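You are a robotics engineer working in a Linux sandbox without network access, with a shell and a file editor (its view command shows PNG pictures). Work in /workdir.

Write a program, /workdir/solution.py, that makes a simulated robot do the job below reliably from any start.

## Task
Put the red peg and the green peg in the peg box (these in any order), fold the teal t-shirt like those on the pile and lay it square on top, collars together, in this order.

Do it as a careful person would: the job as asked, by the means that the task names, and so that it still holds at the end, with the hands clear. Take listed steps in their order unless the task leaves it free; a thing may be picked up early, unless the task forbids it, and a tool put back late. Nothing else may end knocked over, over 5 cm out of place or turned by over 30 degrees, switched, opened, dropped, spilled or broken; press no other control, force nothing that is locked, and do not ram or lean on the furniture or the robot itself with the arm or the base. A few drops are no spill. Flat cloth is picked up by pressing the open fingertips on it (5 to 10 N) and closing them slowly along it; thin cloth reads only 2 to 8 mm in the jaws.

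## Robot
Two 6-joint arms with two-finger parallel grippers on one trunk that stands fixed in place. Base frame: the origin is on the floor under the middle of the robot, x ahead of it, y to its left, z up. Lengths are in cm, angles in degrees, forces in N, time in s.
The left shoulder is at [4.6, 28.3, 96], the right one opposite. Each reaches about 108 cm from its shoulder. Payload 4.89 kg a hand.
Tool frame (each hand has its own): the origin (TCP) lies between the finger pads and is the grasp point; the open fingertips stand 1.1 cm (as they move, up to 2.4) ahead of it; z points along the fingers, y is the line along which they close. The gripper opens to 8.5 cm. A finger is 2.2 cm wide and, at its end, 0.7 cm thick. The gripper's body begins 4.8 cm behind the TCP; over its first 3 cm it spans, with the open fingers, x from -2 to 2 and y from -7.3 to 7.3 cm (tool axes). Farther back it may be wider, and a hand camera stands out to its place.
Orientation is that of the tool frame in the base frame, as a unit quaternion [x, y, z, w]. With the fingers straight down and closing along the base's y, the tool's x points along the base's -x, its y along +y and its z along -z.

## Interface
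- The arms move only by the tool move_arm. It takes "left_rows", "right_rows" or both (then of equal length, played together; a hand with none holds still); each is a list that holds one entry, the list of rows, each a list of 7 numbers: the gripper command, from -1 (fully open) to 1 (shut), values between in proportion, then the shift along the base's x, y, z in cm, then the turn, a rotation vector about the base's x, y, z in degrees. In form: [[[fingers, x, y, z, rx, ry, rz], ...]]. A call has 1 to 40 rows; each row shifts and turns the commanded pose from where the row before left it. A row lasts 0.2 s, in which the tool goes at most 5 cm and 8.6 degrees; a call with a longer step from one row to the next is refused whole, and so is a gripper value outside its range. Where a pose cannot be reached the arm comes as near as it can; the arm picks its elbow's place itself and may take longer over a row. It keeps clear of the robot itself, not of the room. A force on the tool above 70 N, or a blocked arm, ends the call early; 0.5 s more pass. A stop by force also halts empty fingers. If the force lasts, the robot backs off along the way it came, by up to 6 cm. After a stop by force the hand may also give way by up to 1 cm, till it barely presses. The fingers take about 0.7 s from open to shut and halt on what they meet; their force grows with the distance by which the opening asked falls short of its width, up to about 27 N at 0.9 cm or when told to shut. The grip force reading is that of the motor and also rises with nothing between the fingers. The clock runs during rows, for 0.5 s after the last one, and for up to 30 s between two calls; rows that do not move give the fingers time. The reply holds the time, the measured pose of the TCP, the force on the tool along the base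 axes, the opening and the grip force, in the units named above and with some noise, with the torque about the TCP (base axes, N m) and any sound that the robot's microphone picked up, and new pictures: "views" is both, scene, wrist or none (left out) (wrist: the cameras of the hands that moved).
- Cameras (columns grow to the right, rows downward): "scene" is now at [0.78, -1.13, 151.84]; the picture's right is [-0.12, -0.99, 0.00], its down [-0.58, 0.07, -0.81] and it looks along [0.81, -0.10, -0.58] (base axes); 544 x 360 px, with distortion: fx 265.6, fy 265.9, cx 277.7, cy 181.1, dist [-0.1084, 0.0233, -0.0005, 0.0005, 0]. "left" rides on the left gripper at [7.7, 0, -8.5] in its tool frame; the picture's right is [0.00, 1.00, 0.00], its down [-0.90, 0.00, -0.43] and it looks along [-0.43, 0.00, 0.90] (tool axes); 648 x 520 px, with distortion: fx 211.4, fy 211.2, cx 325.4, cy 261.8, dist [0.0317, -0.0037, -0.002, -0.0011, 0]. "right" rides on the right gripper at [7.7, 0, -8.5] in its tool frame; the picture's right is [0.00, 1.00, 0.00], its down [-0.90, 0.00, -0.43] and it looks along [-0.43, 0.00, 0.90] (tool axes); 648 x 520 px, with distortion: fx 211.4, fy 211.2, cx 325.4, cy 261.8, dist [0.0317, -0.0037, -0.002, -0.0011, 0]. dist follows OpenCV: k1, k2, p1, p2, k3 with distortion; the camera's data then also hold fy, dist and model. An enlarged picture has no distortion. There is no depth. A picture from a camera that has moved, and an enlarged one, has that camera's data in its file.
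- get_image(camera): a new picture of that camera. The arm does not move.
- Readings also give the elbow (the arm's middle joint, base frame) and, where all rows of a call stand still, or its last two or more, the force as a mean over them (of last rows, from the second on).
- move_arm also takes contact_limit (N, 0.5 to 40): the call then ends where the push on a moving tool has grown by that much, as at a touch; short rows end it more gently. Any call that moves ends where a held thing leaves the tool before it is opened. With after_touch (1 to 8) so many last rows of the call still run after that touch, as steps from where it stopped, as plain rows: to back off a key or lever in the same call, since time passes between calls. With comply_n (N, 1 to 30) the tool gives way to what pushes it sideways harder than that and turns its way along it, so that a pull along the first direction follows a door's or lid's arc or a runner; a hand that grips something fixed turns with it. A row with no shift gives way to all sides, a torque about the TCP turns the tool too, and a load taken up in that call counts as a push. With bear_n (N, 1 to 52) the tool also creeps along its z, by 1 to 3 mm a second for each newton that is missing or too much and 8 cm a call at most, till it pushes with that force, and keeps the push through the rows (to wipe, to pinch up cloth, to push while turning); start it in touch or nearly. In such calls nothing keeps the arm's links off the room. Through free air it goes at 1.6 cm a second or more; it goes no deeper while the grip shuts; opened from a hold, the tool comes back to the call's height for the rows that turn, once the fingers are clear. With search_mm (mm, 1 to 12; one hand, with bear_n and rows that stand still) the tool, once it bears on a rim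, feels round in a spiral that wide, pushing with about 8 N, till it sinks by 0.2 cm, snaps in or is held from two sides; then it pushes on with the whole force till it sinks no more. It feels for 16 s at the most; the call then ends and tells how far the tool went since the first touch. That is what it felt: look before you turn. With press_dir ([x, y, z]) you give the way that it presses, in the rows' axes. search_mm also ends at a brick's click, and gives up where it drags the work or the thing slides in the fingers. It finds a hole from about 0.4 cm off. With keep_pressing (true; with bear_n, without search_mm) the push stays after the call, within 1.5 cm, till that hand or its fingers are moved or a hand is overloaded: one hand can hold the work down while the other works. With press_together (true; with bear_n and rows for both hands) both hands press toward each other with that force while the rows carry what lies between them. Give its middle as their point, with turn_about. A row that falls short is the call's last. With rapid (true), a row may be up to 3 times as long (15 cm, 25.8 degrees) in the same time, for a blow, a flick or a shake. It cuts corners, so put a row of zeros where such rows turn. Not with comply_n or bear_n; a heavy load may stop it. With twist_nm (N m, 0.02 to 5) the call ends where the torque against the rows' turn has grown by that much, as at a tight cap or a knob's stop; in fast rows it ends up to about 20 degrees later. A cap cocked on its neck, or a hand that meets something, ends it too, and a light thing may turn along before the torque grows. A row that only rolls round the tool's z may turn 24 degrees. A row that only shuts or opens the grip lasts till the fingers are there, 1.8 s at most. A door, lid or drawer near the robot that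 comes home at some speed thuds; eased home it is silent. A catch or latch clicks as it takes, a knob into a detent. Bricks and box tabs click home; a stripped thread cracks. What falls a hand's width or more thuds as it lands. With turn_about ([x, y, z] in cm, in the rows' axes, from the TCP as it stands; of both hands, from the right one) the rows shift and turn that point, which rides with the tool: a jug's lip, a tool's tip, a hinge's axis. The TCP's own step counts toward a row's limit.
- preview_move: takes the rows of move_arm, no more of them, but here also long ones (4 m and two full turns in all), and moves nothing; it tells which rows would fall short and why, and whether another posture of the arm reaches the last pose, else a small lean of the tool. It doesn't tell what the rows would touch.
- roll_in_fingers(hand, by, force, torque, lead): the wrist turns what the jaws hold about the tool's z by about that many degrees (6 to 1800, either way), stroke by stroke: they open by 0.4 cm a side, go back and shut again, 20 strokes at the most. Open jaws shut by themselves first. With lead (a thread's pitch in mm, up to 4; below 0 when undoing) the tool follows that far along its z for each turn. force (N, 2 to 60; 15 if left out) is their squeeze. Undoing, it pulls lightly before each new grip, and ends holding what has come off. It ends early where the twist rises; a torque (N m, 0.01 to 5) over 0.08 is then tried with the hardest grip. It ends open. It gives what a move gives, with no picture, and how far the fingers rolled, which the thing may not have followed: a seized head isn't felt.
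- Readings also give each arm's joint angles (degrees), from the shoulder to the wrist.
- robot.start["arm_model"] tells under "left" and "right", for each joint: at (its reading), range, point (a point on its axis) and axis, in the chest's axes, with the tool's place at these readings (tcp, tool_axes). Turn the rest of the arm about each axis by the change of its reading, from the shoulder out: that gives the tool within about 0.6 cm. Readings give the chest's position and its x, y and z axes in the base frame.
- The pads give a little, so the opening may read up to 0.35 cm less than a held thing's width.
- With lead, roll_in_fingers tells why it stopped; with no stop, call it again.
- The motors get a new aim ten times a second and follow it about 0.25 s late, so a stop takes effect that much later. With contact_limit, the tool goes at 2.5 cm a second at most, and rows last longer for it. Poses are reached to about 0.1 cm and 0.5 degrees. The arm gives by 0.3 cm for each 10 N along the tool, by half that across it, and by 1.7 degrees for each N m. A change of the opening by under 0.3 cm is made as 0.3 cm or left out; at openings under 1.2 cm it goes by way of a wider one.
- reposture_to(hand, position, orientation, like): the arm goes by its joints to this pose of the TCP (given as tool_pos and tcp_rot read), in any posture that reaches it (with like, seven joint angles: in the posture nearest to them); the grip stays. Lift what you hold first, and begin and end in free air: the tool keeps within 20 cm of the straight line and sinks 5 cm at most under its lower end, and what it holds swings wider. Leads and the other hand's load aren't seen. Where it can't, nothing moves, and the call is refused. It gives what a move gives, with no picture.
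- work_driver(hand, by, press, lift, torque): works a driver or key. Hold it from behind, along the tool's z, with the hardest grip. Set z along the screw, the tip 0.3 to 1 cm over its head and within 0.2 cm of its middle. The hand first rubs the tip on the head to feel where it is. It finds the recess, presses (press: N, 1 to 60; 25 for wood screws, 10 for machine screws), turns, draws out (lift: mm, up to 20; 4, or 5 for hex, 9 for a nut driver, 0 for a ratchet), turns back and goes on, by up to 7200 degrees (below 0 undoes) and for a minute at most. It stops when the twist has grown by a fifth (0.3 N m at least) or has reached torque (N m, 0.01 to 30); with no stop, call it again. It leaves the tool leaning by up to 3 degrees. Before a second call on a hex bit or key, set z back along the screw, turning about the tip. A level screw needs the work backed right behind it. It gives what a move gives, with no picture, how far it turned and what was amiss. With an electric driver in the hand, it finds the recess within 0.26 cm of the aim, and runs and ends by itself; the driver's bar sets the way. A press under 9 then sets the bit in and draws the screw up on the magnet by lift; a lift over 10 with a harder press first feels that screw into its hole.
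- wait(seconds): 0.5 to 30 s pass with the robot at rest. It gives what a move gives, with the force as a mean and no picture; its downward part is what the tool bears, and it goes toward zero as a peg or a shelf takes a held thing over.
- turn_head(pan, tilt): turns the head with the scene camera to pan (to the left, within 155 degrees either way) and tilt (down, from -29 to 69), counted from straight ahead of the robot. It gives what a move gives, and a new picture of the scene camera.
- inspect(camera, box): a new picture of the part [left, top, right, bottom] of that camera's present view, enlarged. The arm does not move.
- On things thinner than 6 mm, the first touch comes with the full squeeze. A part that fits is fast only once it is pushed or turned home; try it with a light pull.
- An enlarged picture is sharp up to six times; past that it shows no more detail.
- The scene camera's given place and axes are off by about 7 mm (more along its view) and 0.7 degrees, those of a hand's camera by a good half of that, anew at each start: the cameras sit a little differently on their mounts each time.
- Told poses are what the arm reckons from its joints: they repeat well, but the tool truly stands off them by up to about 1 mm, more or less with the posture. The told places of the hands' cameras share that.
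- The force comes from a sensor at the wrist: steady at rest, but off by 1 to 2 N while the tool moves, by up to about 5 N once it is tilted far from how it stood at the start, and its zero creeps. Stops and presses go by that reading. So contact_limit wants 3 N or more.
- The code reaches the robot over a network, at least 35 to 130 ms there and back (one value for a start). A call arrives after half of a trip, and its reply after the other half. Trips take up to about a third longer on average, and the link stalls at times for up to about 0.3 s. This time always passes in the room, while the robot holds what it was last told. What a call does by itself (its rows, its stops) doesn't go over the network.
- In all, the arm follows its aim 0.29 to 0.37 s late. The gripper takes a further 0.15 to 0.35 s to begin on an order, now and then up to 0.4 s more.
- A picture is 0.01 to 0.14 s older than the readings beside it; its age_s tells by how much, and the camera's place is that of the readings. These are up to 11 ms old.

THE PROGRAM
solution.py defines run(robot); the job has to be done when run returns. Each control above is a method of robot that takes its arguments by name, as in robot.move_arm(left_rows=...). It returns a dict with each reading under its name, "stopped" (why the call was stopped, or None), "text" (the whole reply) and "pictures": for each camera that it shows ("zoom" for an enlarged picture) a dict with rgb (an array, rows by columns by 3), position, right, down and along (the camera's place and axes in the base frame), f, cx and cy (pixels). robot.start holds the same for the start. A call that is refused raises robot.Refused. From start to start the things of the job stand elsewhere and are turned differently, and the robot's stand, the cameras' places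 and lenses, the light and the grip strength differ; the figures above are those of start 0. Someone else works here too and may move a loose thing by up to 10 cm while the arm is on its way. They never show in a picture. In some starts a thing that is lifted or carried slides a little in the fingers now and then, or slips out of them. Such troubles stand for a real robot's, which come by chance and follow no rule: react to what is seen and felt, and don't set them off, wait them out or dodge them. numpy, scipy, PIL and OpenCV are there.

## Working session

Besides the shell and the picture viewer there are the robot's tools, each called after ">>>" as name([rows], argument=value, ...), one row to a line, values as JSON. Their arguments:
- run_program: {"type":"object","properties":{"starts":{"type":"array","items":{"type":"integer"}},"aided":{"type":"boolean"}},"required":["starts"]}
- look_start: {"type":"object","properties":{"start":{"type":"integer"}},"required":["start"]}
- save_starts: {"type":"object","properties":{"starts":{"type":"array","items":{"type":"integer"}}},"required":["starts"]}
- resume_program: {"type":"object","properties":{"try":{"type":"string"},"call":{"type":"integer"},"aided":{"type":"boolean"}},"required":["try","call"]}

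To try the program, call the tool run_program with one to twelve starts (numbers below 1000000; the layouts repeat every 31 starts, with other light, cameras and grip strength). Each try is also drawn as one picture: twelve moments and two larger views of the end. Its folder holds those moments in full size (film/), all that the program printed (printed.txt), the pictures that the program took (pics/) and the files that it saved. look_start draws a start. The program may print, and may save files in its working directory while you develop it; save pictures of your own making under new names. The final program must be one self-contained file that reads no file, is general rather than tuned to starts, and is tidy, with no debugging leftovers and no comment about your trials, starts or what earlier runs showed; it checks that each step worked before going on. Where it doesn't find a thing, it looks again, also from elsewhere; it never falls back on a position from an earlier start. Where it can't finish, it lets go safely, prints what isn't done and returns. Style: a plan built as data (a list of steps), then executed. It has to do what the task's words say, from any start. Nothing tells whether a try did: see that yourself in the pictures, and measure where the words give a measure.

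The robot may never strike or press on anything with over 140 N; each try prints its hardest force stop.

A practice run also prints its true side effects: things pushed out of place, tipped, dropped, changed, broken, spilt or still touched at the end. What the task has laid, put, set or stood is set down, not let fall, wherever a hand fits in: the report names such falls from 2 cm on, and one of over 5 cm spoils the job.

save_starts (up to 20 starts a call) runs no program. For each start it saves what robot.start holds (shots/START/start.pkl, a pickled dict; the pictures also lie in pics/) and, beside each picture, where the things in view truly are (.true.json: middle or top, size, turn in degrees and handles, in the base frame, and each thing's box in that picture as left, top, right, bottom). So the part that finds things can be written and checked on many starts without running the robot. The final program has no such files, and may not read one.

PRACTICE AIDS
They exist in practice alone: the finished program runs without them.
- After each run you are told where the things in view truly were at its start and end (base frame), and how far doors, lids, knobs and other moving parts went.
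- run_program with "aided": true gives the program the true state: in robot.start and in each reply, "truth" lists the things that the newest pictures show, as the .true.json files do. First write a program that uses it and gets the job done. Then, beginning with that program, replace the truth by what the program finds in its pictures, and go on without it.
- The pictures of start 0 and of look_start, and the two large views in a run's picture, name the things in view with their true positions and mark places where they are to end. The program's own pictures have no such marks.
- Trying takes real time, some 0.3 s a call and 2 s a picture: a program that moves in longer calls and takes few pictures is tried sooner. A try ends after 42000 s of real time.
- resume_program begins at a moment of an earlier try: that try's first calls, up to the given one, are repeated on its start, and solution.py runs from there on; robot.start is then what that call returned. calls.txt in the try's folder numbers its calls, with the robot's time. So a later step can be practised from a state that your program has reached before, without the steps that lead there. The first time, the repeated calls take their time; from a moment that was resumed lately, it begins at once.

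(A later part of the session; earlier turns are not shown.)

View /workdir/tmp/a.png

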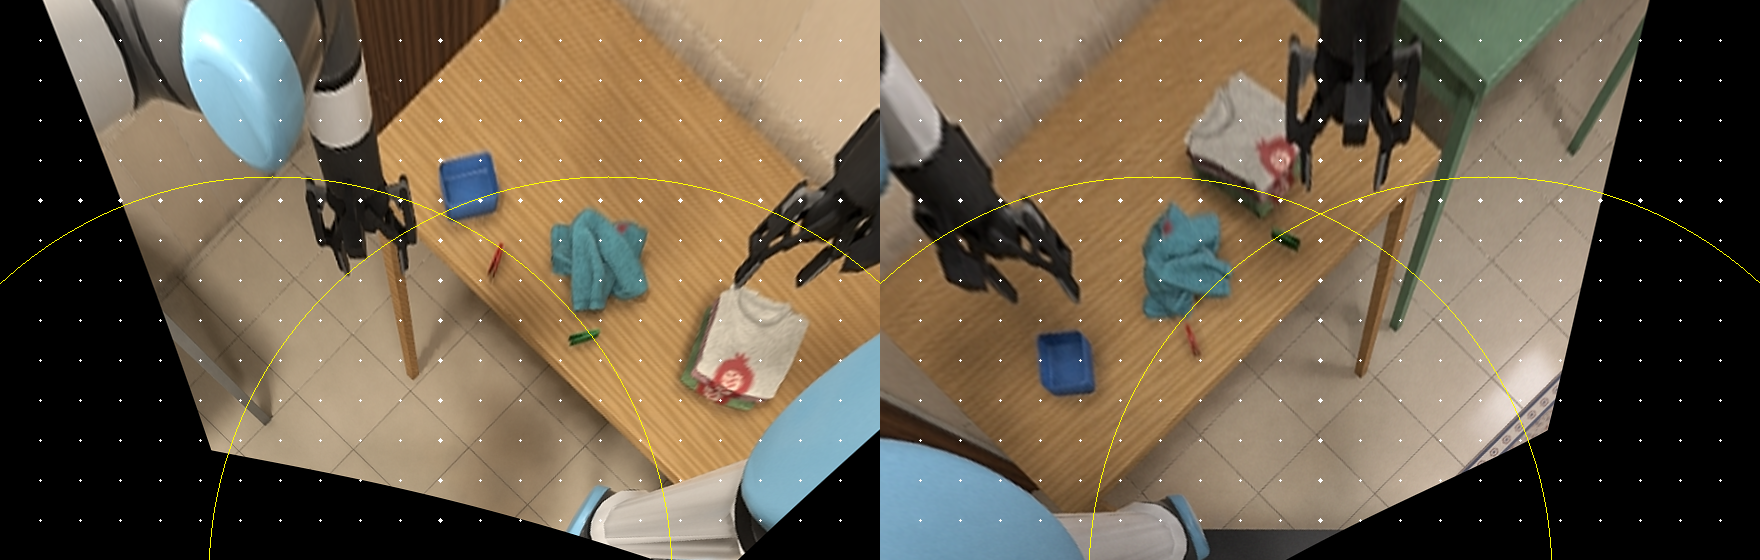

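```bash
cd /workdir/dev; wc -l p1_base.py p2_vision.py p3_job.py hooks.py k.py v1.py; cat build.sh; cat p1_base.py
```

```text
  318 p1_base.py
  242 p2_vision.py
  880 p3_job.py
  113 hooks.py
    1 k.py
   22 v1.py
 1576 total
#!/bin/bash
# build.sh [extra.py]: development build;  build.sh final: clean build
cd /workdir/dev; cat p1_base.py p2_vision.py p3_job.py > core.py
if [ "$1" = final ]; then cp core.py ../solution.py; else cat core.py hooks.py $1 > ../solution.py; fi
"""Put two pegs in their box, fold a t-shirt and lay it on the pile of folded ones.

The shirt is stretched between its sleeves and drawn up over the table's edge, which smooths it; taken
by its hem it is drawn up once more, face down, and folded.  Laying it on the pile takes both hands,
so the pile is slid to where both reach and is pushed back to its place afterwards.
Lengths are in cm, angles in degrees.
"""
from collections import Counter, namedtuple

import cv2
import numpy as np
from scipy import ndimage, optimize
from scipy.spatial.transform import Rotation

HANDS = ('left', 'right')
SIDE = {'left': 1, 'right': -1}
OTHER = {'left': 'right', 'right': 'left'}
UP = np.array([0.0, 0.0, 1.0])
OPEN = 8.5
PAD_OUTLINE = [(1.4, -2.5), (1.4, 0.4), (0.95, 1.0), (-0.8, 1.0), (-1.0, 0.7), (-1.0, -2.5)]     # tool x, z

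USUAL_TABLE_HEIGHT = 75.0
WOOD = (0.26, -0.42)        # log(red / green) and log(blue / green) of a wooden top
PEG_THICKNESS = 1.6
BOX_HEIGHT = 3.5
PILE_HEIGHT = 6.2

# The shirt's pattern: t runs from the tips of the collar to the hem, s across.
SHIRT_LENGTH = 48.7
BODY_HALF_WIDTH = 17.2
PRINT_FROM_HEM = 27.0
COLLAR_PROFILE = {0.0: 1.1, 3.0: 0.8, 5.5: 0.0, 7.0: 0.95, 10.0: 2.15, 14.4: 4.1}      # s: t

# Where it is held.
SLEEVE_SPAN = 50.0
CORNER_HOLD = 44.2          # t
SLEEVE_HOLD = 15.0          # t
FOLD_MARGIN = 1.0           # a side is turned over this far inside the finished edge
COLLAR_LEAD = 0.7           # the collar is laid this far past the hem

# A pinch at the edge of the cloth: how much it takes in, with what opening, and how far from the sides.
Pinch = namedtuple('Pinch', 'bite opening inset')
EDGE_PINCH = Pinch(2.8, 3.7, 1.8)
COLLAR_PINCH = Pinch(3.2, 4.0, 1.7)
PACKET_PINCH = Pinch(3.8, 5.2, 2.8)
PACKET_DIP = 0.0
CLOTH_PRESS = 6.3           # N
ARM_STIFFNESS = 25.0        # N/cm


class Trouble(Exception):
    """A step did not work."""


class Miss(Trouble):
    """A step did not work, but left everything as it was."""


# ---------------------------------------------------------------- geometry

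def vec(*values):
    return np.array(values, float)


def heading(az):
    return vec(np.cos(np.radians(az)), np.sin(np.radians(az)), 0)


def azimuth(v):
    return float(np.degrees(np.arctan2(v[1], v[0])))


def wrap(angle, period=360):
    return (angle + period / 2) % period - period / 2


def gap(p, q):
    return float(np.hypot(p[0] - q[0], p[1] - q[1]))


def level(p, z):
    return vec(p[0], p[1], z)


def turn(axis, angle):
    return Rotation.from_rotvec(axis * angle, degrees=True)


class Frame:
    """A place on the table and a direction."""

    def __init__(self, origin, az):
        self.origin, self.az = np.array(origin, float), az
        self.x, self.y = heading(az), heading(az + 90)

    def at(self, ahead=0.0, left=0.0, up=0.0):
        return self.origin + ahead * self.x + left * self.y + up * UP

    def local(self, points):
        shift = np.asarray(points)[..., :2] - self.origin[:2]
        return np.stack([shift @ self.x[:2], shift @ self.y[:2]], -1)

    def moved(self, ahead=0.0, left=0.0, angle=0.0):
        return Frame(self.at(ahead, left), self.az + angle)


class Rect(Frame):
    """A rectangle round its frame's origin."""

    def __init__(self, origin, az, length, width):
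        super().__init__(origin, az)
        self.length, self.width = length, width

    def corners(self):
        return np.array([self.at(a * self.length / 2, b * self.width / 2)
                         for a, b in ((1, 1), (-1, 1), (-1, -1), (1, -1))])

    def placed(self, origin, az):
        return Rect(origin, az, self.length, self.width)

    def facing(self, az):
        """The same rectangle, with the one of its four directions that lies nearest to az."""
        quarters = round(wrap(az - self.az) / 90)
        size = (self.width, self.length) if quarters % 2 else (self.length, self.width)
        return Rect(self.origin, wrap(self.az + 90 * quarters), *size)


# ---------------------------------------------------------------- arms

def tool(yaw, tilt=0.0, towards=None):
    """Fingers down and closing across yaw, their tips then swung by tilt towards a direction."""
    towards = yaw if towards is None else towards
    return turn(heading(towards - 90), tilt) * turn(UP, yaw) * Rotation.from_quat([0, 1, 0, 0])


def tip_lead(opening):
    """How far the fingertips stand ahead of the grasp point."""
    return 2.4 - 1.3 * (opening / OPEN) ** 2.2


def corner_drop(rot):
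    """How far a leaning fingertip's lower corner lies under its middle."""
    return 1.1 * abs(rot.as_matrix()[2, 0])


def slant(rot):
    """The angle between the fingers and the vertical."""
    return np.degrees(np.arccos(np.clip(-rot.as_matrix()[2, 2], -1, 1)))


def arm_base(hand):
    return vec(6, 42 * SIDE[hand], 96)


def outward(hand, point):
    return azimuth(point - arm_base(hand))


def nearest_hand(point):
    return min(HANDS, key=lambda hand: gap(point, arm_base(hand)))


def margins(hand, tip, rot):
    """What the arm has to spare at this fingertip pose: in its stretch and in its joints' ranges."""
    upper, fore = 42.5, 39.2
    x_axis, _, z_axis = rot.as_matrix().T
    wrist = tip - 26.6 * z_axis - arm_base(hand)
    pan = azimuth(wrist) + SIDE[hand] * np.degrees(np.arcsin(13.4 / max(np.hypot(*wrist[:2]), 13.5)))
    link = np.cross(z_axis, heading(pan + 90))
    link /= max(np.linalg.norm(link), 1e-9)
    out, up = (wrist - 10 * link) @ heading(pan), (wrist - 10 * link)[2]
    span = np.hypot(out, up)
    elbow = np.arccos(np.clip((span ** 2 - upper ** 2 - fore ** 2) / (2 * upper * fore), -1, 1))
    shoulder = np.arctan2(out, up) - np.arctan2(fore * np.sin(elbow), upper + fore * np.cos(elbow))
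    pitch = shoulder + elbow + np.arctan2(link[2], link @ heading(pan))
    roll = np.arctan2(z_axis @ np.cross(link, x_axis), -link @ x_axis)
    spare = vec(112, 150, 273, 175) - np.degrees([shoulder, elbow, pitch, abs(roll)])
    return 81.5 - span, spare.min() / 3


def slack(hand, tip, rot):
    return min(margins(hand, tip, rot))


def leaned(hand, tip, rot, tilt):
    """This orientation with the fingertips swung away from the arm's base."""
    return turn(heading(outward(hand, tip) - 90), tilt) * rot


def stretched(hand, tip, rot):
    """This orientation, leaned outward as far as the arm's length calls for."""
    for tilt in range(0, 80):
        if margins(hand, tip, leaned(hand, tip, rot, tilt))[0] > 0.6:
            return leaned(hand, tip, rot, tilt)
    return rot


def reach(lane, across, tilt=44):
    """How far along a lane both hands reach at table height, each that far to its side of the middle."""
    for ahead in np.arange(SHIRT_LENGTH, 10, -0.5):
        tips = {hand: lane.at(ahead, SIDE[hand] * across, 2) for hand in HANDS}
        if all(margins(hand, tip, leaned(hand, tip, tool(lane.az), tilt))[0] > 0.8 for hand, tip in tips.items()):
            break
    return ahead


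def least_tilt(poses, least=0, most=34):
    """The smallest tilt at which all of poses(tilt), as (hand, tip, rot), can be reached; else None."""
    for tilt in np.arange(least, most + 1, 2.0):
        if all(slack(*pose) > 0.8 for pose in poses(tilt)):
            return tilt
    return None


def natural_yaw(hand, point, axis):
    """The direction along an axis that points away from the arm."""
    away = outward(hand, point) - 10 * SIDE[hand]
    return away + wrap(axis - away, 180)


def upright(hand, points, axis, least=0, most=34):
    """An orientation that closes across the axis, with level fingertips, and reaches all points."""
    yaw = natural_yaw(hand, points[0], axis)
    tilt = least_tilt(lambda t: [(hand, p, tool(yaw, t)) for p in points], least, most)
    return None if tilt is None else tool(yaw, tilt)


def pair(frame, ahead, up, width, tilt=0.0, lean=0.0):
    """Both hands side by side, closing along the frame, tilted forward and leaning apart."""
    return {hand: (frame.at(ahead, SIDE[hand] * width / 2, up),
                   turn(frame.x, -SIDE[hand] * lean) * tool(frame.az - 90 * SIDE[hand], tilt, frame.az))
            for hand in HANDS}


def listed(key):
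    return [(hand, *key[hand][:2]) for hand in HANDS if hand in key]


def jaws(opening, hands=HANDS, rows=1):
    return dict({hand: (None, None, opening) for hand in hands}, rows=rows)


def opened(key, opening, rows=3):
    return dict({hand: (tip, rot, opening) for hand, tip, rot in listed(key)}, rows=rows)


def pause(rows=1):
    return {'rows': rows}


class Arms:
    """Moves the fingertips through keys: {hand: (tip, rot, opening), 'rows': at least, 'step': cm a row}.

    What a key leaves out stays as it is.
    """

    def __init__(self, robot):
        self.robot, self.reading = robot, robot.start
        self.opening = {hand: robot.start[hand + '_opening'] for hand in HANDS}

    def rot(self, hand):
        return Rotation.from_quat(self.reading[hand + '_tcp_rot'])

    def tip(self, hand):
        return vec(*self.reading[hand + '_tool_pos']) + tip_lead(self.opening[hand]) * self.rot(hand).apply(UP)

    def width(self, hand):
        return self.reading[hand + '_opening']

    def bearing(self, hand):
        return self.reading[hand + '_wrist_force'][2]

    def holds(self, hand):
        return self.opening[hand] == 0 and self.width(hand) > 0.08

    def rows(self, keys):
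        hands = [hand for hand in HANDS if any(hand in key for key in keys)]
        rows = {hand: [] for hand in hands}
        state = {hand: (self.tip(hand), self.rot(hand), self.opening[hand]) for hand in hands}
        for key in keys:
            count, step, legs = key.get('rows', 1), key.get('step', 4.9), {}
            for hand in hands:
                tip0, rot0, open0 = state[hand]
                asked = (*key.get(hand, ()), None, None, None)
                tip, rot, opening = (old if new is None else new for new, old in zip(asked, state[hand]))
                rot = stretched(hand, tip + (tip_lead(0) - tip_lead(opening)) * rot.apply(UP), rot)
                shift = tip - tip_lead(opening) * rot.apply(UP) - tip0 + tip_lead(open0) * rot0.apply(UP)
                twist = (rot * rot0.inv()).as_rotvec(degrees=True)
                legs[hand], state[hand] = (open0, opening, shift, twist), (tip, rot, opening)
                count = max(count, int(np.ceil(np.linalg.norm(shift) / step)),
                            int(np.ceil(np.linalg.norm(twist) / (1.7 * max(step, 5)))))
            for hand, (open0, opening, shift, twist) in legs.items():
                for width in np.linspace(open0, opening, count + 1)[1:]:
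                    grip = np.clip(1 - 2 * width / OPEN, -1, 1)
                    rows[hand].append([float(x) for x in (grip, *shift / count, *twist / count)])
        return rows, state

    def move(self, *keys, feel=None):
        """Play the keys.  With feel (N) the move may end at a touch; tells whether it did."""
        rows, goal = self.rows(keys)
        options = {'contact_limit': feel} if feel else {}
        if any(key.get('step', 0) > 5 for key in keys):
            options['rapid'] = True
        for first in range(0, len(next(iter(rows.values()))), 40):
            part = {hand + '_rows': [own[first:first + 40]] for hand, own in rows.items()}
            self.reading = self.robot.move_arm(**part, **options)
            if self.reading['stopped']:
                break
        before = dict(self.opening)
        self.opening.update({hand: goal[hand][2] for hand in goal})
        missed = any(np.linalg.norm(self.tip(hand) - goal[hand][0]) > 2.5 for hand in goal)
        if self.reading['stopped'] or missed:
            for hand in goal:
                shut = self.width(hand) < 2.2 and 0 in (before[hand], goal[hand][2])
                self.opening[hand] = 0 if shut else self.width(hand)
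            if not (feel and self.reading['stopped']):
                raise Trouble(self.reading['stopped'] or 'an arm fell short of its aim')
        return bool(self.reading['stopped'])
```

```bash
cd /workdir/dev; sed -n 1,420p p3_job.py
```

```text
# ---------------------------------------------------------------- the job

Push = namedtuple('Push', 'cost hand path end')


def pushes(pile, home):
    """The pushes within reach that take the pile towards its place, each against one of its sides."""
    twist, found = wrap(home.az - pile.az), []
    for quarter in range(4):
        face = pile.facing(pile.az + 90 * quarter)
        halfway = face.moved(0, 0, twist / 2)
        ahead, left = halfway.local(home.origin)
        ahead = max(ahead, 0.1)
        left = np.clip(left, -0.5 * ahead, 0.5 * ahead)
        end = halfway.moved(ahead, left, twist / 2)
        back, aside = -face.length / 2 - 1.3, -face.length / 2 * left / ahead
        stations = [(face, back - 4), (face, back), (end, back), (end, back - 4)]
        for hand in HANDS:
            yaw = natural_yaw(hand, face.at(back), face.az) - face.az

            def path(lean):
                tips = [(frame.at(along, aside, 1.0 + lean / 25), frame.az) for frame, along in stations]
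                return [(tip, leaned(hand, tip, tool(az + yaw, 18, az), lean)) for tip, az in tips]

            lean = least_tilt(lambda lean: [(hand, *pose) for pose in path(lean)], most=14)
            if lean is not None:
                cost = gap(end.origin, home.origin) + 0.03 * lean + 0.003 * gap(end.origin, arm_base(hand))
                found.append(Push(cost, hand, path(lean), pile.placed(end.origin, home.az)))
    return found


class Job:
    """The steps of the job, and what they know of the table."""

    def __init__(self, robot):
        self.robot, self.arms = robot, Arms(robot)
        self.z = USUAL_TABLE_HEIGHT
        self.table = None           # on the near edge, facing inward
        self.table_span = None      # how far the table runs to the right and to the left of that frame
        self.lane = None            # on the near edge, in the middle of the work area
        self.places = {}            # where each thing was last seen
        self.mounts = {}            # how far the hands' cameras sit off their given places
        self.box_home = self.pile_home = self.pile_aside = self.pile = None
        self.pile_fetched = False
        self.pile_height = PILE_HEIGHT
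        self.rider = None           # outline of the laid shirt in the pile's frame
        self.fold_width = self.fold_length = None
        self.loose_end = ('left', 90)       # the hand that starts spreading, and the bearing of its corner
        self.shirt = None           # at the collar, facing the hem
        self.outline = None         # the shirt's points in that frame
        self.sleeves = None         # how far the sleeves reached to each side while the shirt lay flat
        self.packet = None          # the folded shirt, facing its collar
        self.misses = 0             # how often in a row the present step has missed

    @property
    def deeper(self):
        """What the misses add to the bite of the next pinch."""
        return 0.7 * min(self.misses, 2)

    # ------------------------------------------------------------ moving about

    def above(self, point, height):
        return level(point, self.z + height)

    def travel(self, goals, clear=12.0):
        """Go to {hand: (tip, rot, opening)} through free air, by way of a height that clears the things."""
        arms, rise, halfway, over = self.arms, {}, {}, {}
        for hand, (tip, rot, *_) in goals.items():
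            start = arms.tip(hand)
            if start[2] < self.z + clear:
                rise[hand] = (self.above(start, clear),)
            over[hand] = (level(tip, max(tip[2], self.z + clear)), *goals[hand][1:])
            if (rot * arms.rot(hand).inv()).magnitude() > np.radians(110):
                middle = (level(start, max(start[2], self.z + clear)) + over[hand][0]) / 2
                halfway[hand] = (middle, tool(outward(hand, middle)))
        down = {hand: goal for hand, goal in goals.items() if goal[0][2] < self.z + clear}
        arms.move(*[dict(key, step=step) for key, step in ((rise, 4.9), (halfway, 10), (over, 10), (down, 4.9)) if key],
                  pause())

    def parked(self, hand):
        return vec(45, 52 * SIDE[hand], self.z + 31), tool(-20 * SIDE[hand]), OPEN

    def alone(self, hand, pose):
        """Goals for one hand, with the other out of its way unless it is holding something."""
        other = OTHER[hand]
        busy = self.arms.holds(other) or gap(self.arms.tip(other), self.parked(other)[0]) < 2
        return {hand: pose} if busy else {hand: pose, other: self.parked(other)}

    def park(self):
        self.travel({hand: self.parked(hand) for hand in HANDS})

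    def touch(self, hand, depth):
        """Go down till the fingertips touch; gives their height."""
        arms = self.arms
        if not arms.move({hand: (arms.tip(hand) - depth * UP,), 'step': 0.5}, feel=4):
            raise Trouble('felt nothing under the fingers')
        return arms.tip(hand)[2] - corner_drop(arms.rot(hand))

    # ------------------------------------------------------------ looking

    def picture(self, hand):
        """A picture from a hand's camera, with that camera's true place."""
        arms, picture = self.arms, self.robot.get_image(camera=hand)['pictures'][hand]
        if self.mounts.get(hand) is None and arms.width(hand) > OPEN - 0.1:
            self.mounts[hand] = see_mount(picture, vec(*arms.reading[hand + '_tool_pos']), arms.rot(hand))
        if self.mounts.get(hand) is None:
            return picture
        return dict(picture, position=picture['position'] + arms.rot(hand).apply(self.mounts[hand]))

    def view(self, point, height=26.0, back=0.0, tilt=0.0, hand=None, az=None):
        """A picture from a hand that stands over a point, or that far back from it."""
        hand = hand or nearest_hand(point)
        az = outward(hand, point) if az is None else az
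        tip = self.above(point - back * heading(az), height)
        for _ in range(20):
            if slack(hand, tip, tool(az, tilt)) > 0.8:
                break
            tip = tip - heading(outward(hand, tip))
        self.travel(self.alone(hand, (tip, tool(az, tilt), OPEN)))
        return self.picture(hand)

    def detect(self, thing, picture, centre, half, scale=4):
        if thing == 'box':
            return see_box(Top(picture, centre, self.z + BOX_HEIGHT, half, scale), self.z)
        if thing == 'pile':
            return see_pile(Top(picture, centre, self.z + self.pile_height - 1, half, scale), self.z)
        top = Top(picture, centre, self.z + PEG_THICKNESS / 2, half, scale)
        if thing == 'shirt':
            blob = see_shirt(top)
            return None if blob is None else Frame((*top.grid[blob].mean(0), self.z), 0)
        return see_peg(top, thing, self.z)

    def glance(self, pan):
        """Look over the table with the head and note what shows."""
        picture = self.robot.turn_head(pan=pan, tilt=40)['pictures']['scene']
        centre = self.places.get('shirt', 90 * heading(pan))
        for thing in ('shirt', 'box', 'pile', 'red', 'green'):
            found = self.detect(thing, picture, centre, 65, 3)
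            if found:
                self.places[thing] = found.origin
        return picture

    def find(self, thing):
        """See a thing from close above; if it isn't where it was, search with the head and the hands."""
        shirt = self.places['shirt']
        searches = [None, 0, shirt, shirt + 25 * self.table.y, shirt - 25 * self.table.y, 30, -30]
        for search in searches:
            if isinstance(search, int):
                self.park()
                self.glance(search)
            elif search is not None:
                found = self.detect(thing, self.view(search, 36, 10), search, 55, 3)
                if not found:
                    continue
                self.places[thing] = found.origin
            for _ in range(2):
                place = self.places.get(thing)
                if place is None:
                    break
                height, back = (30, -2) if thing == 'pile' else (22, -3)
                found = self.detect(thing, self.view(place, height, back), place, 30)
                if not found:
                    break
                self.places[thing] = found.origin
                if gap(found.origin, place) < 5:
                    return found
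        raise Trouble(f'cannot find the {thing}' + (' peg' if thing in ('red', 'green') else ''))

    def look_at_lane(self, ahead, height=38.0, left=0.0):
        """The shirt from above: the top view and the shirt's patch in it."""
        spot = self.lane.at(ahead, left)
        for hand in sorted((hand for hand in HANDS if not self.arms.holds(hand)), key=lambda hand: gap(spot, arm_base(hand))):
            top = Top(self.view(spot, height, 0, 12, hand, self.lane.az), self.lane.at(22, left), self.z + 0.5)
            blob = see_shirt(top)
            if blob is not None:
                self.places['shirt'] = vec(*top.grid[blob].mean(0), self.z)
                return top, blob
        self.park()
        self.glance(0)
        raise Trouble('cannot see the shirt')

    def survey(self):
        for hand in HANDS:
            self.picture(hand)
        self.park()
        for pan in (0, -30, 30):
            self.glance(pan)
            if len(self.places) == 5:
                break
        if 'shirt' not in self.places:
            raise Trouble('cannot find the shirt')
        heap = self.places['shirt']
        scene = self.glance(round(azimuth(heap)))
        for back in (12, 22, 4):
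            picture = self.view(heap, 34, back)
            self.table = see_edge(Top(picture, heap, self.z, 55, 3), heap)
            if self.table:
                break
        else:
            raise Trouble("cannot find the table's edge")
        self.feel_table(Top(picture, heap, self.z, 55, 3))
        self.table = see_edge(Top(picture, heap, self.z, 55, 3), heap) or self.table
        self.table.origin[2] = self.z
        top = Top(scene, heap, self.z, 90, 2)
        bare = self.table.local(top.grid[max(top.blobs(top.cleaned(top.table, 2), 500, 1e5), key=np.sum)])
        self.table_span = np.percentile(bare[np.abs(bare[:, 0] - 22) < 14, 1], [0.3, 99.7])
        self.lane = self.table

    def feel_table(self, top):
        free = ndimage.distance_transform_edt(top.table) / top.scale
        spot = top.grid.reshape(-1, 2)[np.argmax(np.minimum(free, 7) - 0.05 * np.linalg.norm(top.grid, axis=-1))]
        spot = self.above(spot, 8)
        hand = nearest_hand(spot)
        self.travel(self.alone(hand, (spot, tool(outward(hand, spot)), 3.2)))
        self.z = self.touch(hand, 18)

    # ------------------------------------------------------------ pegs

    def stow_peg(self, colour):
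        for _ in range(7):
            box, peg = self.find('box'), self.find(colour)
            if (np.abs(box.local(peg.origin)) < vec(box.length, box.width) / 2 - 1.5).all():
                return
            hand, tilt, relay = self.plan_carry(peg, box)
            try:
                if self.take_peg(hand, colour, peg, tilt):
                    self.carry_peg(hand, colour, box, tilt, relay)
            except Trouble:
                self.let_go()
        raise Trouble(f'the {colour} peg does not get into the box')

    def plan_carry(self, peg, box):
        """The hand and its tilt, and a spot to hand the peg on if no hand reaches both it and the box."""
        def tilt_for(hand, goal, axis):
            return least_tilt(lambda t: [(hand, self.above(p, h), tool(natural_yaw(hand, p, az), t))
                                         for p, az in ((peg.origin, peg.az), (goal, axis)) for h in (0.5, 9)], most=28)

        def towards_box(hand):
            return box.facing(outward(hand, box.origin)).az

        ways = [(tilt_for(hand, box.origin + 2 * heading(outward(hand, box.origin)), towards_box(hand)), hand, None)
                for hand in HANDS]
        if all(way[0] is None for way in ways):
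            relay = self.table.moved(5.5, self.table.local(self.places['shirt'])[1], 90)
            ways = [(tilt_for(hand, relay.origin, relay.az), hand, relay) for hand in HANDS]
        ways = [way for way in ways if way[0] is not None]
        if not ways:
            raise Trouble('a peg is out of reach')
        tilt, hand, relay = min(ways, key=lambda way: (way[0], gap(peg.origin, arm_base(way[1]))))
        return hand, tilt, relay

    def take_peg(self, hand, colour, peg, tilt):
        arms = self.arms
        rot, opening = tool(natural_yaw(hand, peg.origin, peg.az), tilt), 4.6
        ahead, left = peg.local(self.places.get('pile', peg.at(0, 99)))
        if np.hypot(ahead, left) < 22:
            rot, opening = turn(peg.x, np.copysign(12, left)) * rot, 3.4
        self.travel(self.alone(hand, (self.above(peg.origin, 0.5) - 6 * rot.apply(UP), rot, opening)))
        now = self.detect(colour, self.picture(hand), peg.origin, 16, 6)
        if not now or gap(now.origin, peg.origin) > 2 or abs(wrap(now.az - peg.az, 180)) > 20:
            return False
        rot = turn(UP, wrap(now.az - peg.az, 180)) * rot
        grip = self.above(now.origin, 0.35 + corner_drop(rot) + 0.4 * opening * abs(rot.as_matrix()[2, 1]))
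        arms.move({hand: (grip - 3.5 * rot.apply(UP), rot)})
        if arms.move({hand: (grip,), 'step': 0.5}, feel=8) and arms.tip(hand)[2] > grip[2] + 0.6:
            return False
        arms.move(jaws(0, [hand], 2), pause())
        if not 0.5 < arms.width(hand) < 2.6:
            arms.move(jaws(opening, [hand]))
            return False
        return True

    def carry_peg(self, hand, colour, box, tilt, relay):
        arms = self.arms
        goal = relay or box.facing(outward(hand, box.origin))
        rot = tool(natural_yaw(hand, goal.origin, goal.az), tilt)
        heap = self.table.local(self.places['shirt'])[1]
        keys = [{hand: (self.above(arms.tip(hand), 5),)}]
        if not relay and (self.table.local(arms.tip(hand))[1] - heap) * (self.table.local(goal.origin)[1] - heap) < 0:
            keys.append({hand: (self.table.at(7, heap, 5.5),)})
        hover = self.above(goal.origin, 5 if relay else 9)
        arms.move(*keys, {hand: (hover + (0 if relay else 1) * heading(azimuth(hover)), rot)}, pause())
        spot, floor = goal.origin, 0.0
        if not relay:
            picture = self.picture(hand)
            now = self.detect('box', picture, box.origin, 24)
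            if now and gap(now.origin, box.origin) > 3:
                self.places['box'] = now.origin
                return self.carry_peg(hand, colour, now, tilt, None)
            spot, floor = goal.at(0, 2.0 if colour == 'red' else -2.0), 0.4
        self.places[colour] = spot
        low = self.above(spot, floor + 0.4 + corner_drop(rot))
        arms.move({hand: (low + 5 * UP,)})
        if arms.move({hand: (low,), 'step': 0.5}, feel=5) and arms.tip(hand)[2] > low[2] + 2.2:
            arms.move({hand: (low + 8 * UP,)})
            raise Trouble('the peg struck something')
        arms.move(jaws(2.9, [hand]), pause(), {hand: (low + 8 * UP,)})

    # ------------------------------------------------------------ making room

    def make_room(self):
        table = self.table
        box, pile = self.find('box'), self.find('pile')
        self.fold_width = self.fold_width or pile.width + 0.2
        self.fold_length = self.fold_length or pile.length + 1.0
        box_side, pile_side = table.local(box.corners())[:, 1].min(), table.local(pile.corners())[:, 1].max()
        box_room = self.table_span[1] - table.local(box.origin)[1] - 9
        pile_room = table.local(pile.origin)[1] - self.table_span[0] - 14

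        def shifts(left):
            return max(left + 24.5 - box_side, 0), max(pile_side - left + 26, 0)

        def merit(left):
            box_shift, pile_shift = shifts(left)
            excess = max(box_shift - box_room, 0) + max(pile_shift - pile_room, 0)
            stacking = min(slack(*pose) for pose in listed(pair(table.moved(0, left - 24), 19, 8, 15, 0, 34)))
            return (0.4 * min(reach(table.moved(0, left), 4), 44) + min(stacking, 2)
                    - excess - 0.02 * box_shift - 0.06 * pile_shift)

        left = max(np.arange(-40.0, 40.0), key=lambda v: merit(v) - 0.005 * abs(2 * v - box_side - pile_side))
        self.lane = table.moved(0, left)
        box_shift, pile_shift = shifts(left)
        self.pile_aside = Frame(pile.origin - min(pile_shift + 1, pile_room) * table.y, pile.az)
        if pile_shift > 1.5:
            self.slide_pile(self.pile_aside)
        if box_shift > 1.5:
            self.box_home = self.box_home or box
            self.move_box(Frame(box.origin + min(box_shift + 1, box_room) * table.y, box.az))

    def move_box(self, goal):
        """Take the box by a wall and set it down at the goal."""
        arms = self.arms
        for _ in range(4):
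            box = self.find('box').facing(goal.az)
            if gap(box.origin, goal.origin) < 1.5 and abs(wrap(box.az - goal.az)) < 8:
                return
            hand, ways = nearest_hand((box.origin + goal.origin) / 2), []
            for a, b in ((1, 0), (0, 1), (-1, 0), (0, -1)):
                wall = (a * (box.length / 2 - 0.4), b * (box.width / 2 - 0.4), 2.2)
                rot = upright(hand, [box.at(*wall), goal.at(*wall)], box.az + 90 * abs(a), most=26)
                if rot is not None:
                    ways.append((gap(box.at(*wall), arm_base(hand)) - 100 * rot.apply(-UP)[2], wall, rot))
            if not ways:
                raise Trouble('the box is out of reach')
            _, wall, rot = min(ways, key=lambda way: way[0])
            self.travel(self.alone(hand, (box.at(*wall) + 3.5 * UP, rot, 3.4)))
            if arms.move({hand: (box.at(*wall),), 'step': 0.5}, feel=6):
                continue
            arms.move(jaws(0, [hand], 2), pause())
            try:
                if arms.holds(hand):
                    self.places['box'] = goal.origin
                    arms.move({hand: (goal.at(*wall) + 0.1 * UP, turn(UP, wrap(goal.az - box.az)) * rot), 'step': 2}, pause())
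            except Trouble:
                self.places['box'] = level(arms.tip(hand), self.z)
            arms.move(jaws(3, [hand]), pause())
        raise Trouble('the box does not go where it should')

    def restore_box(self):
        if self.box_home:
            self.move_box(self.box_home)
            self.box_home = None

    # ------------------------------------------------------------ the pile

    def track_pile(self, expected):
        """The pile's frame, from the outline of the uppermost shirt over the table."""
        z = self.z + self.pile_height + (-1 if self.rider is None else 1)
        self.places['pile'] = expected.origin
        for height, back in ((32, -2), (38, 8)):
            top = Top(self.view(expected.origin, height, back), expected.origin, z, 32)
            shrink = (top.z - self.z) / (top.eye[2] - self.z)
            below = top.grid + (top.grid - top.eye[:2]) * shrink / (1 - shrink)
            ahead, left = np.moveaxis(self.table.local(below), -1, 0)
            usable = (ahead > 1) & (left > self.table_span[0] + 3)
            if self.rider is None:
                cloth = top.cleaned(top.closed(top.cleaned(top.white & usable, 0.4) | top.red, 0.6), 2)
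                blob = min(top.blobs(cloth, 150, 900), key=lambda blob: gap(top.grid[blob].mean(0), expected.origin),
                           default=None)
                line = rect_line(self.pile_home)
            else:
                blob, line, usable = see_shirt(top, folded=True), self.rider, None
            if blob is not None:
                guesses = [Frame(origin, expected.az + angle) for angle in (-20, -10, 0, 10, 20)
                           for origin in (expected.origin, top.grid[blob].mean(0))]
                found, misfit = top.fit(blob, [line], guesses, self.z, usable)
                if misfit < 0.8:
                    self.places['pile'] = found.origin
                    return self.pile_home.placed(found.origin, found.az)
        raise Trouble('cannot make out the pile')

    def slide_pile(self, goal):
        """Press on the bare pile and draw it along."""
        arms = self.arms
        if self.pile_home is None:
            self.pile_home = self.pile = self.find('pile')
        for _ in range(4):
            pile = self.pile = self.track_pile(self.pile)
            if gap(pile.origin, goal.origin) < 1.8 and abs(wrap(pile.az - goal.az)) < 6:
                return
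            hand = nearest_hand((pile.origin + goal.origin) / 2)
            rot = upright(hand, [pile.at(0, 0, 9), goal.at(0, 0, 6)], pile.az)
            if rot is None:
                raise Trouble('the pile is out of reach')
            self.travel(self.alone(hand, (pile.at(0, 0, self.pile_height + 2.5), rot, 8.0)))
            self.pile_height = self.touch(hand, 6) - self.z
            press = arms.tip(hand) - 0.65 * UP
            self.pile = pile.placed(goal.origin, goal.az)
            arms.move({hand: (press,)}, pause(),
                      {hand: (level(goal.origin, press[2]), turn(UP, wrap(goal.az - pile.az)) * rot), 'step': 1.6}, pause())
        raise Trouble('the pile does not slide')

    def fetch_pile(self):
        """Bring the pile beside the folded shirt, as far in on the table as both hands can still lay it."""
        side = self.lane.local(self.packet.corners())[:, 1].min() - self.fold_width / 2 - 3.5
        for ahead in np.arange(10.0, 5.0, -1):
            goal = self.lane.moved(ahead, side)
            if least_tilt(lambda lean: listed(pair(goal, 11, self.pile_height + 2, 15, 0, lean)), 14, 26):
```

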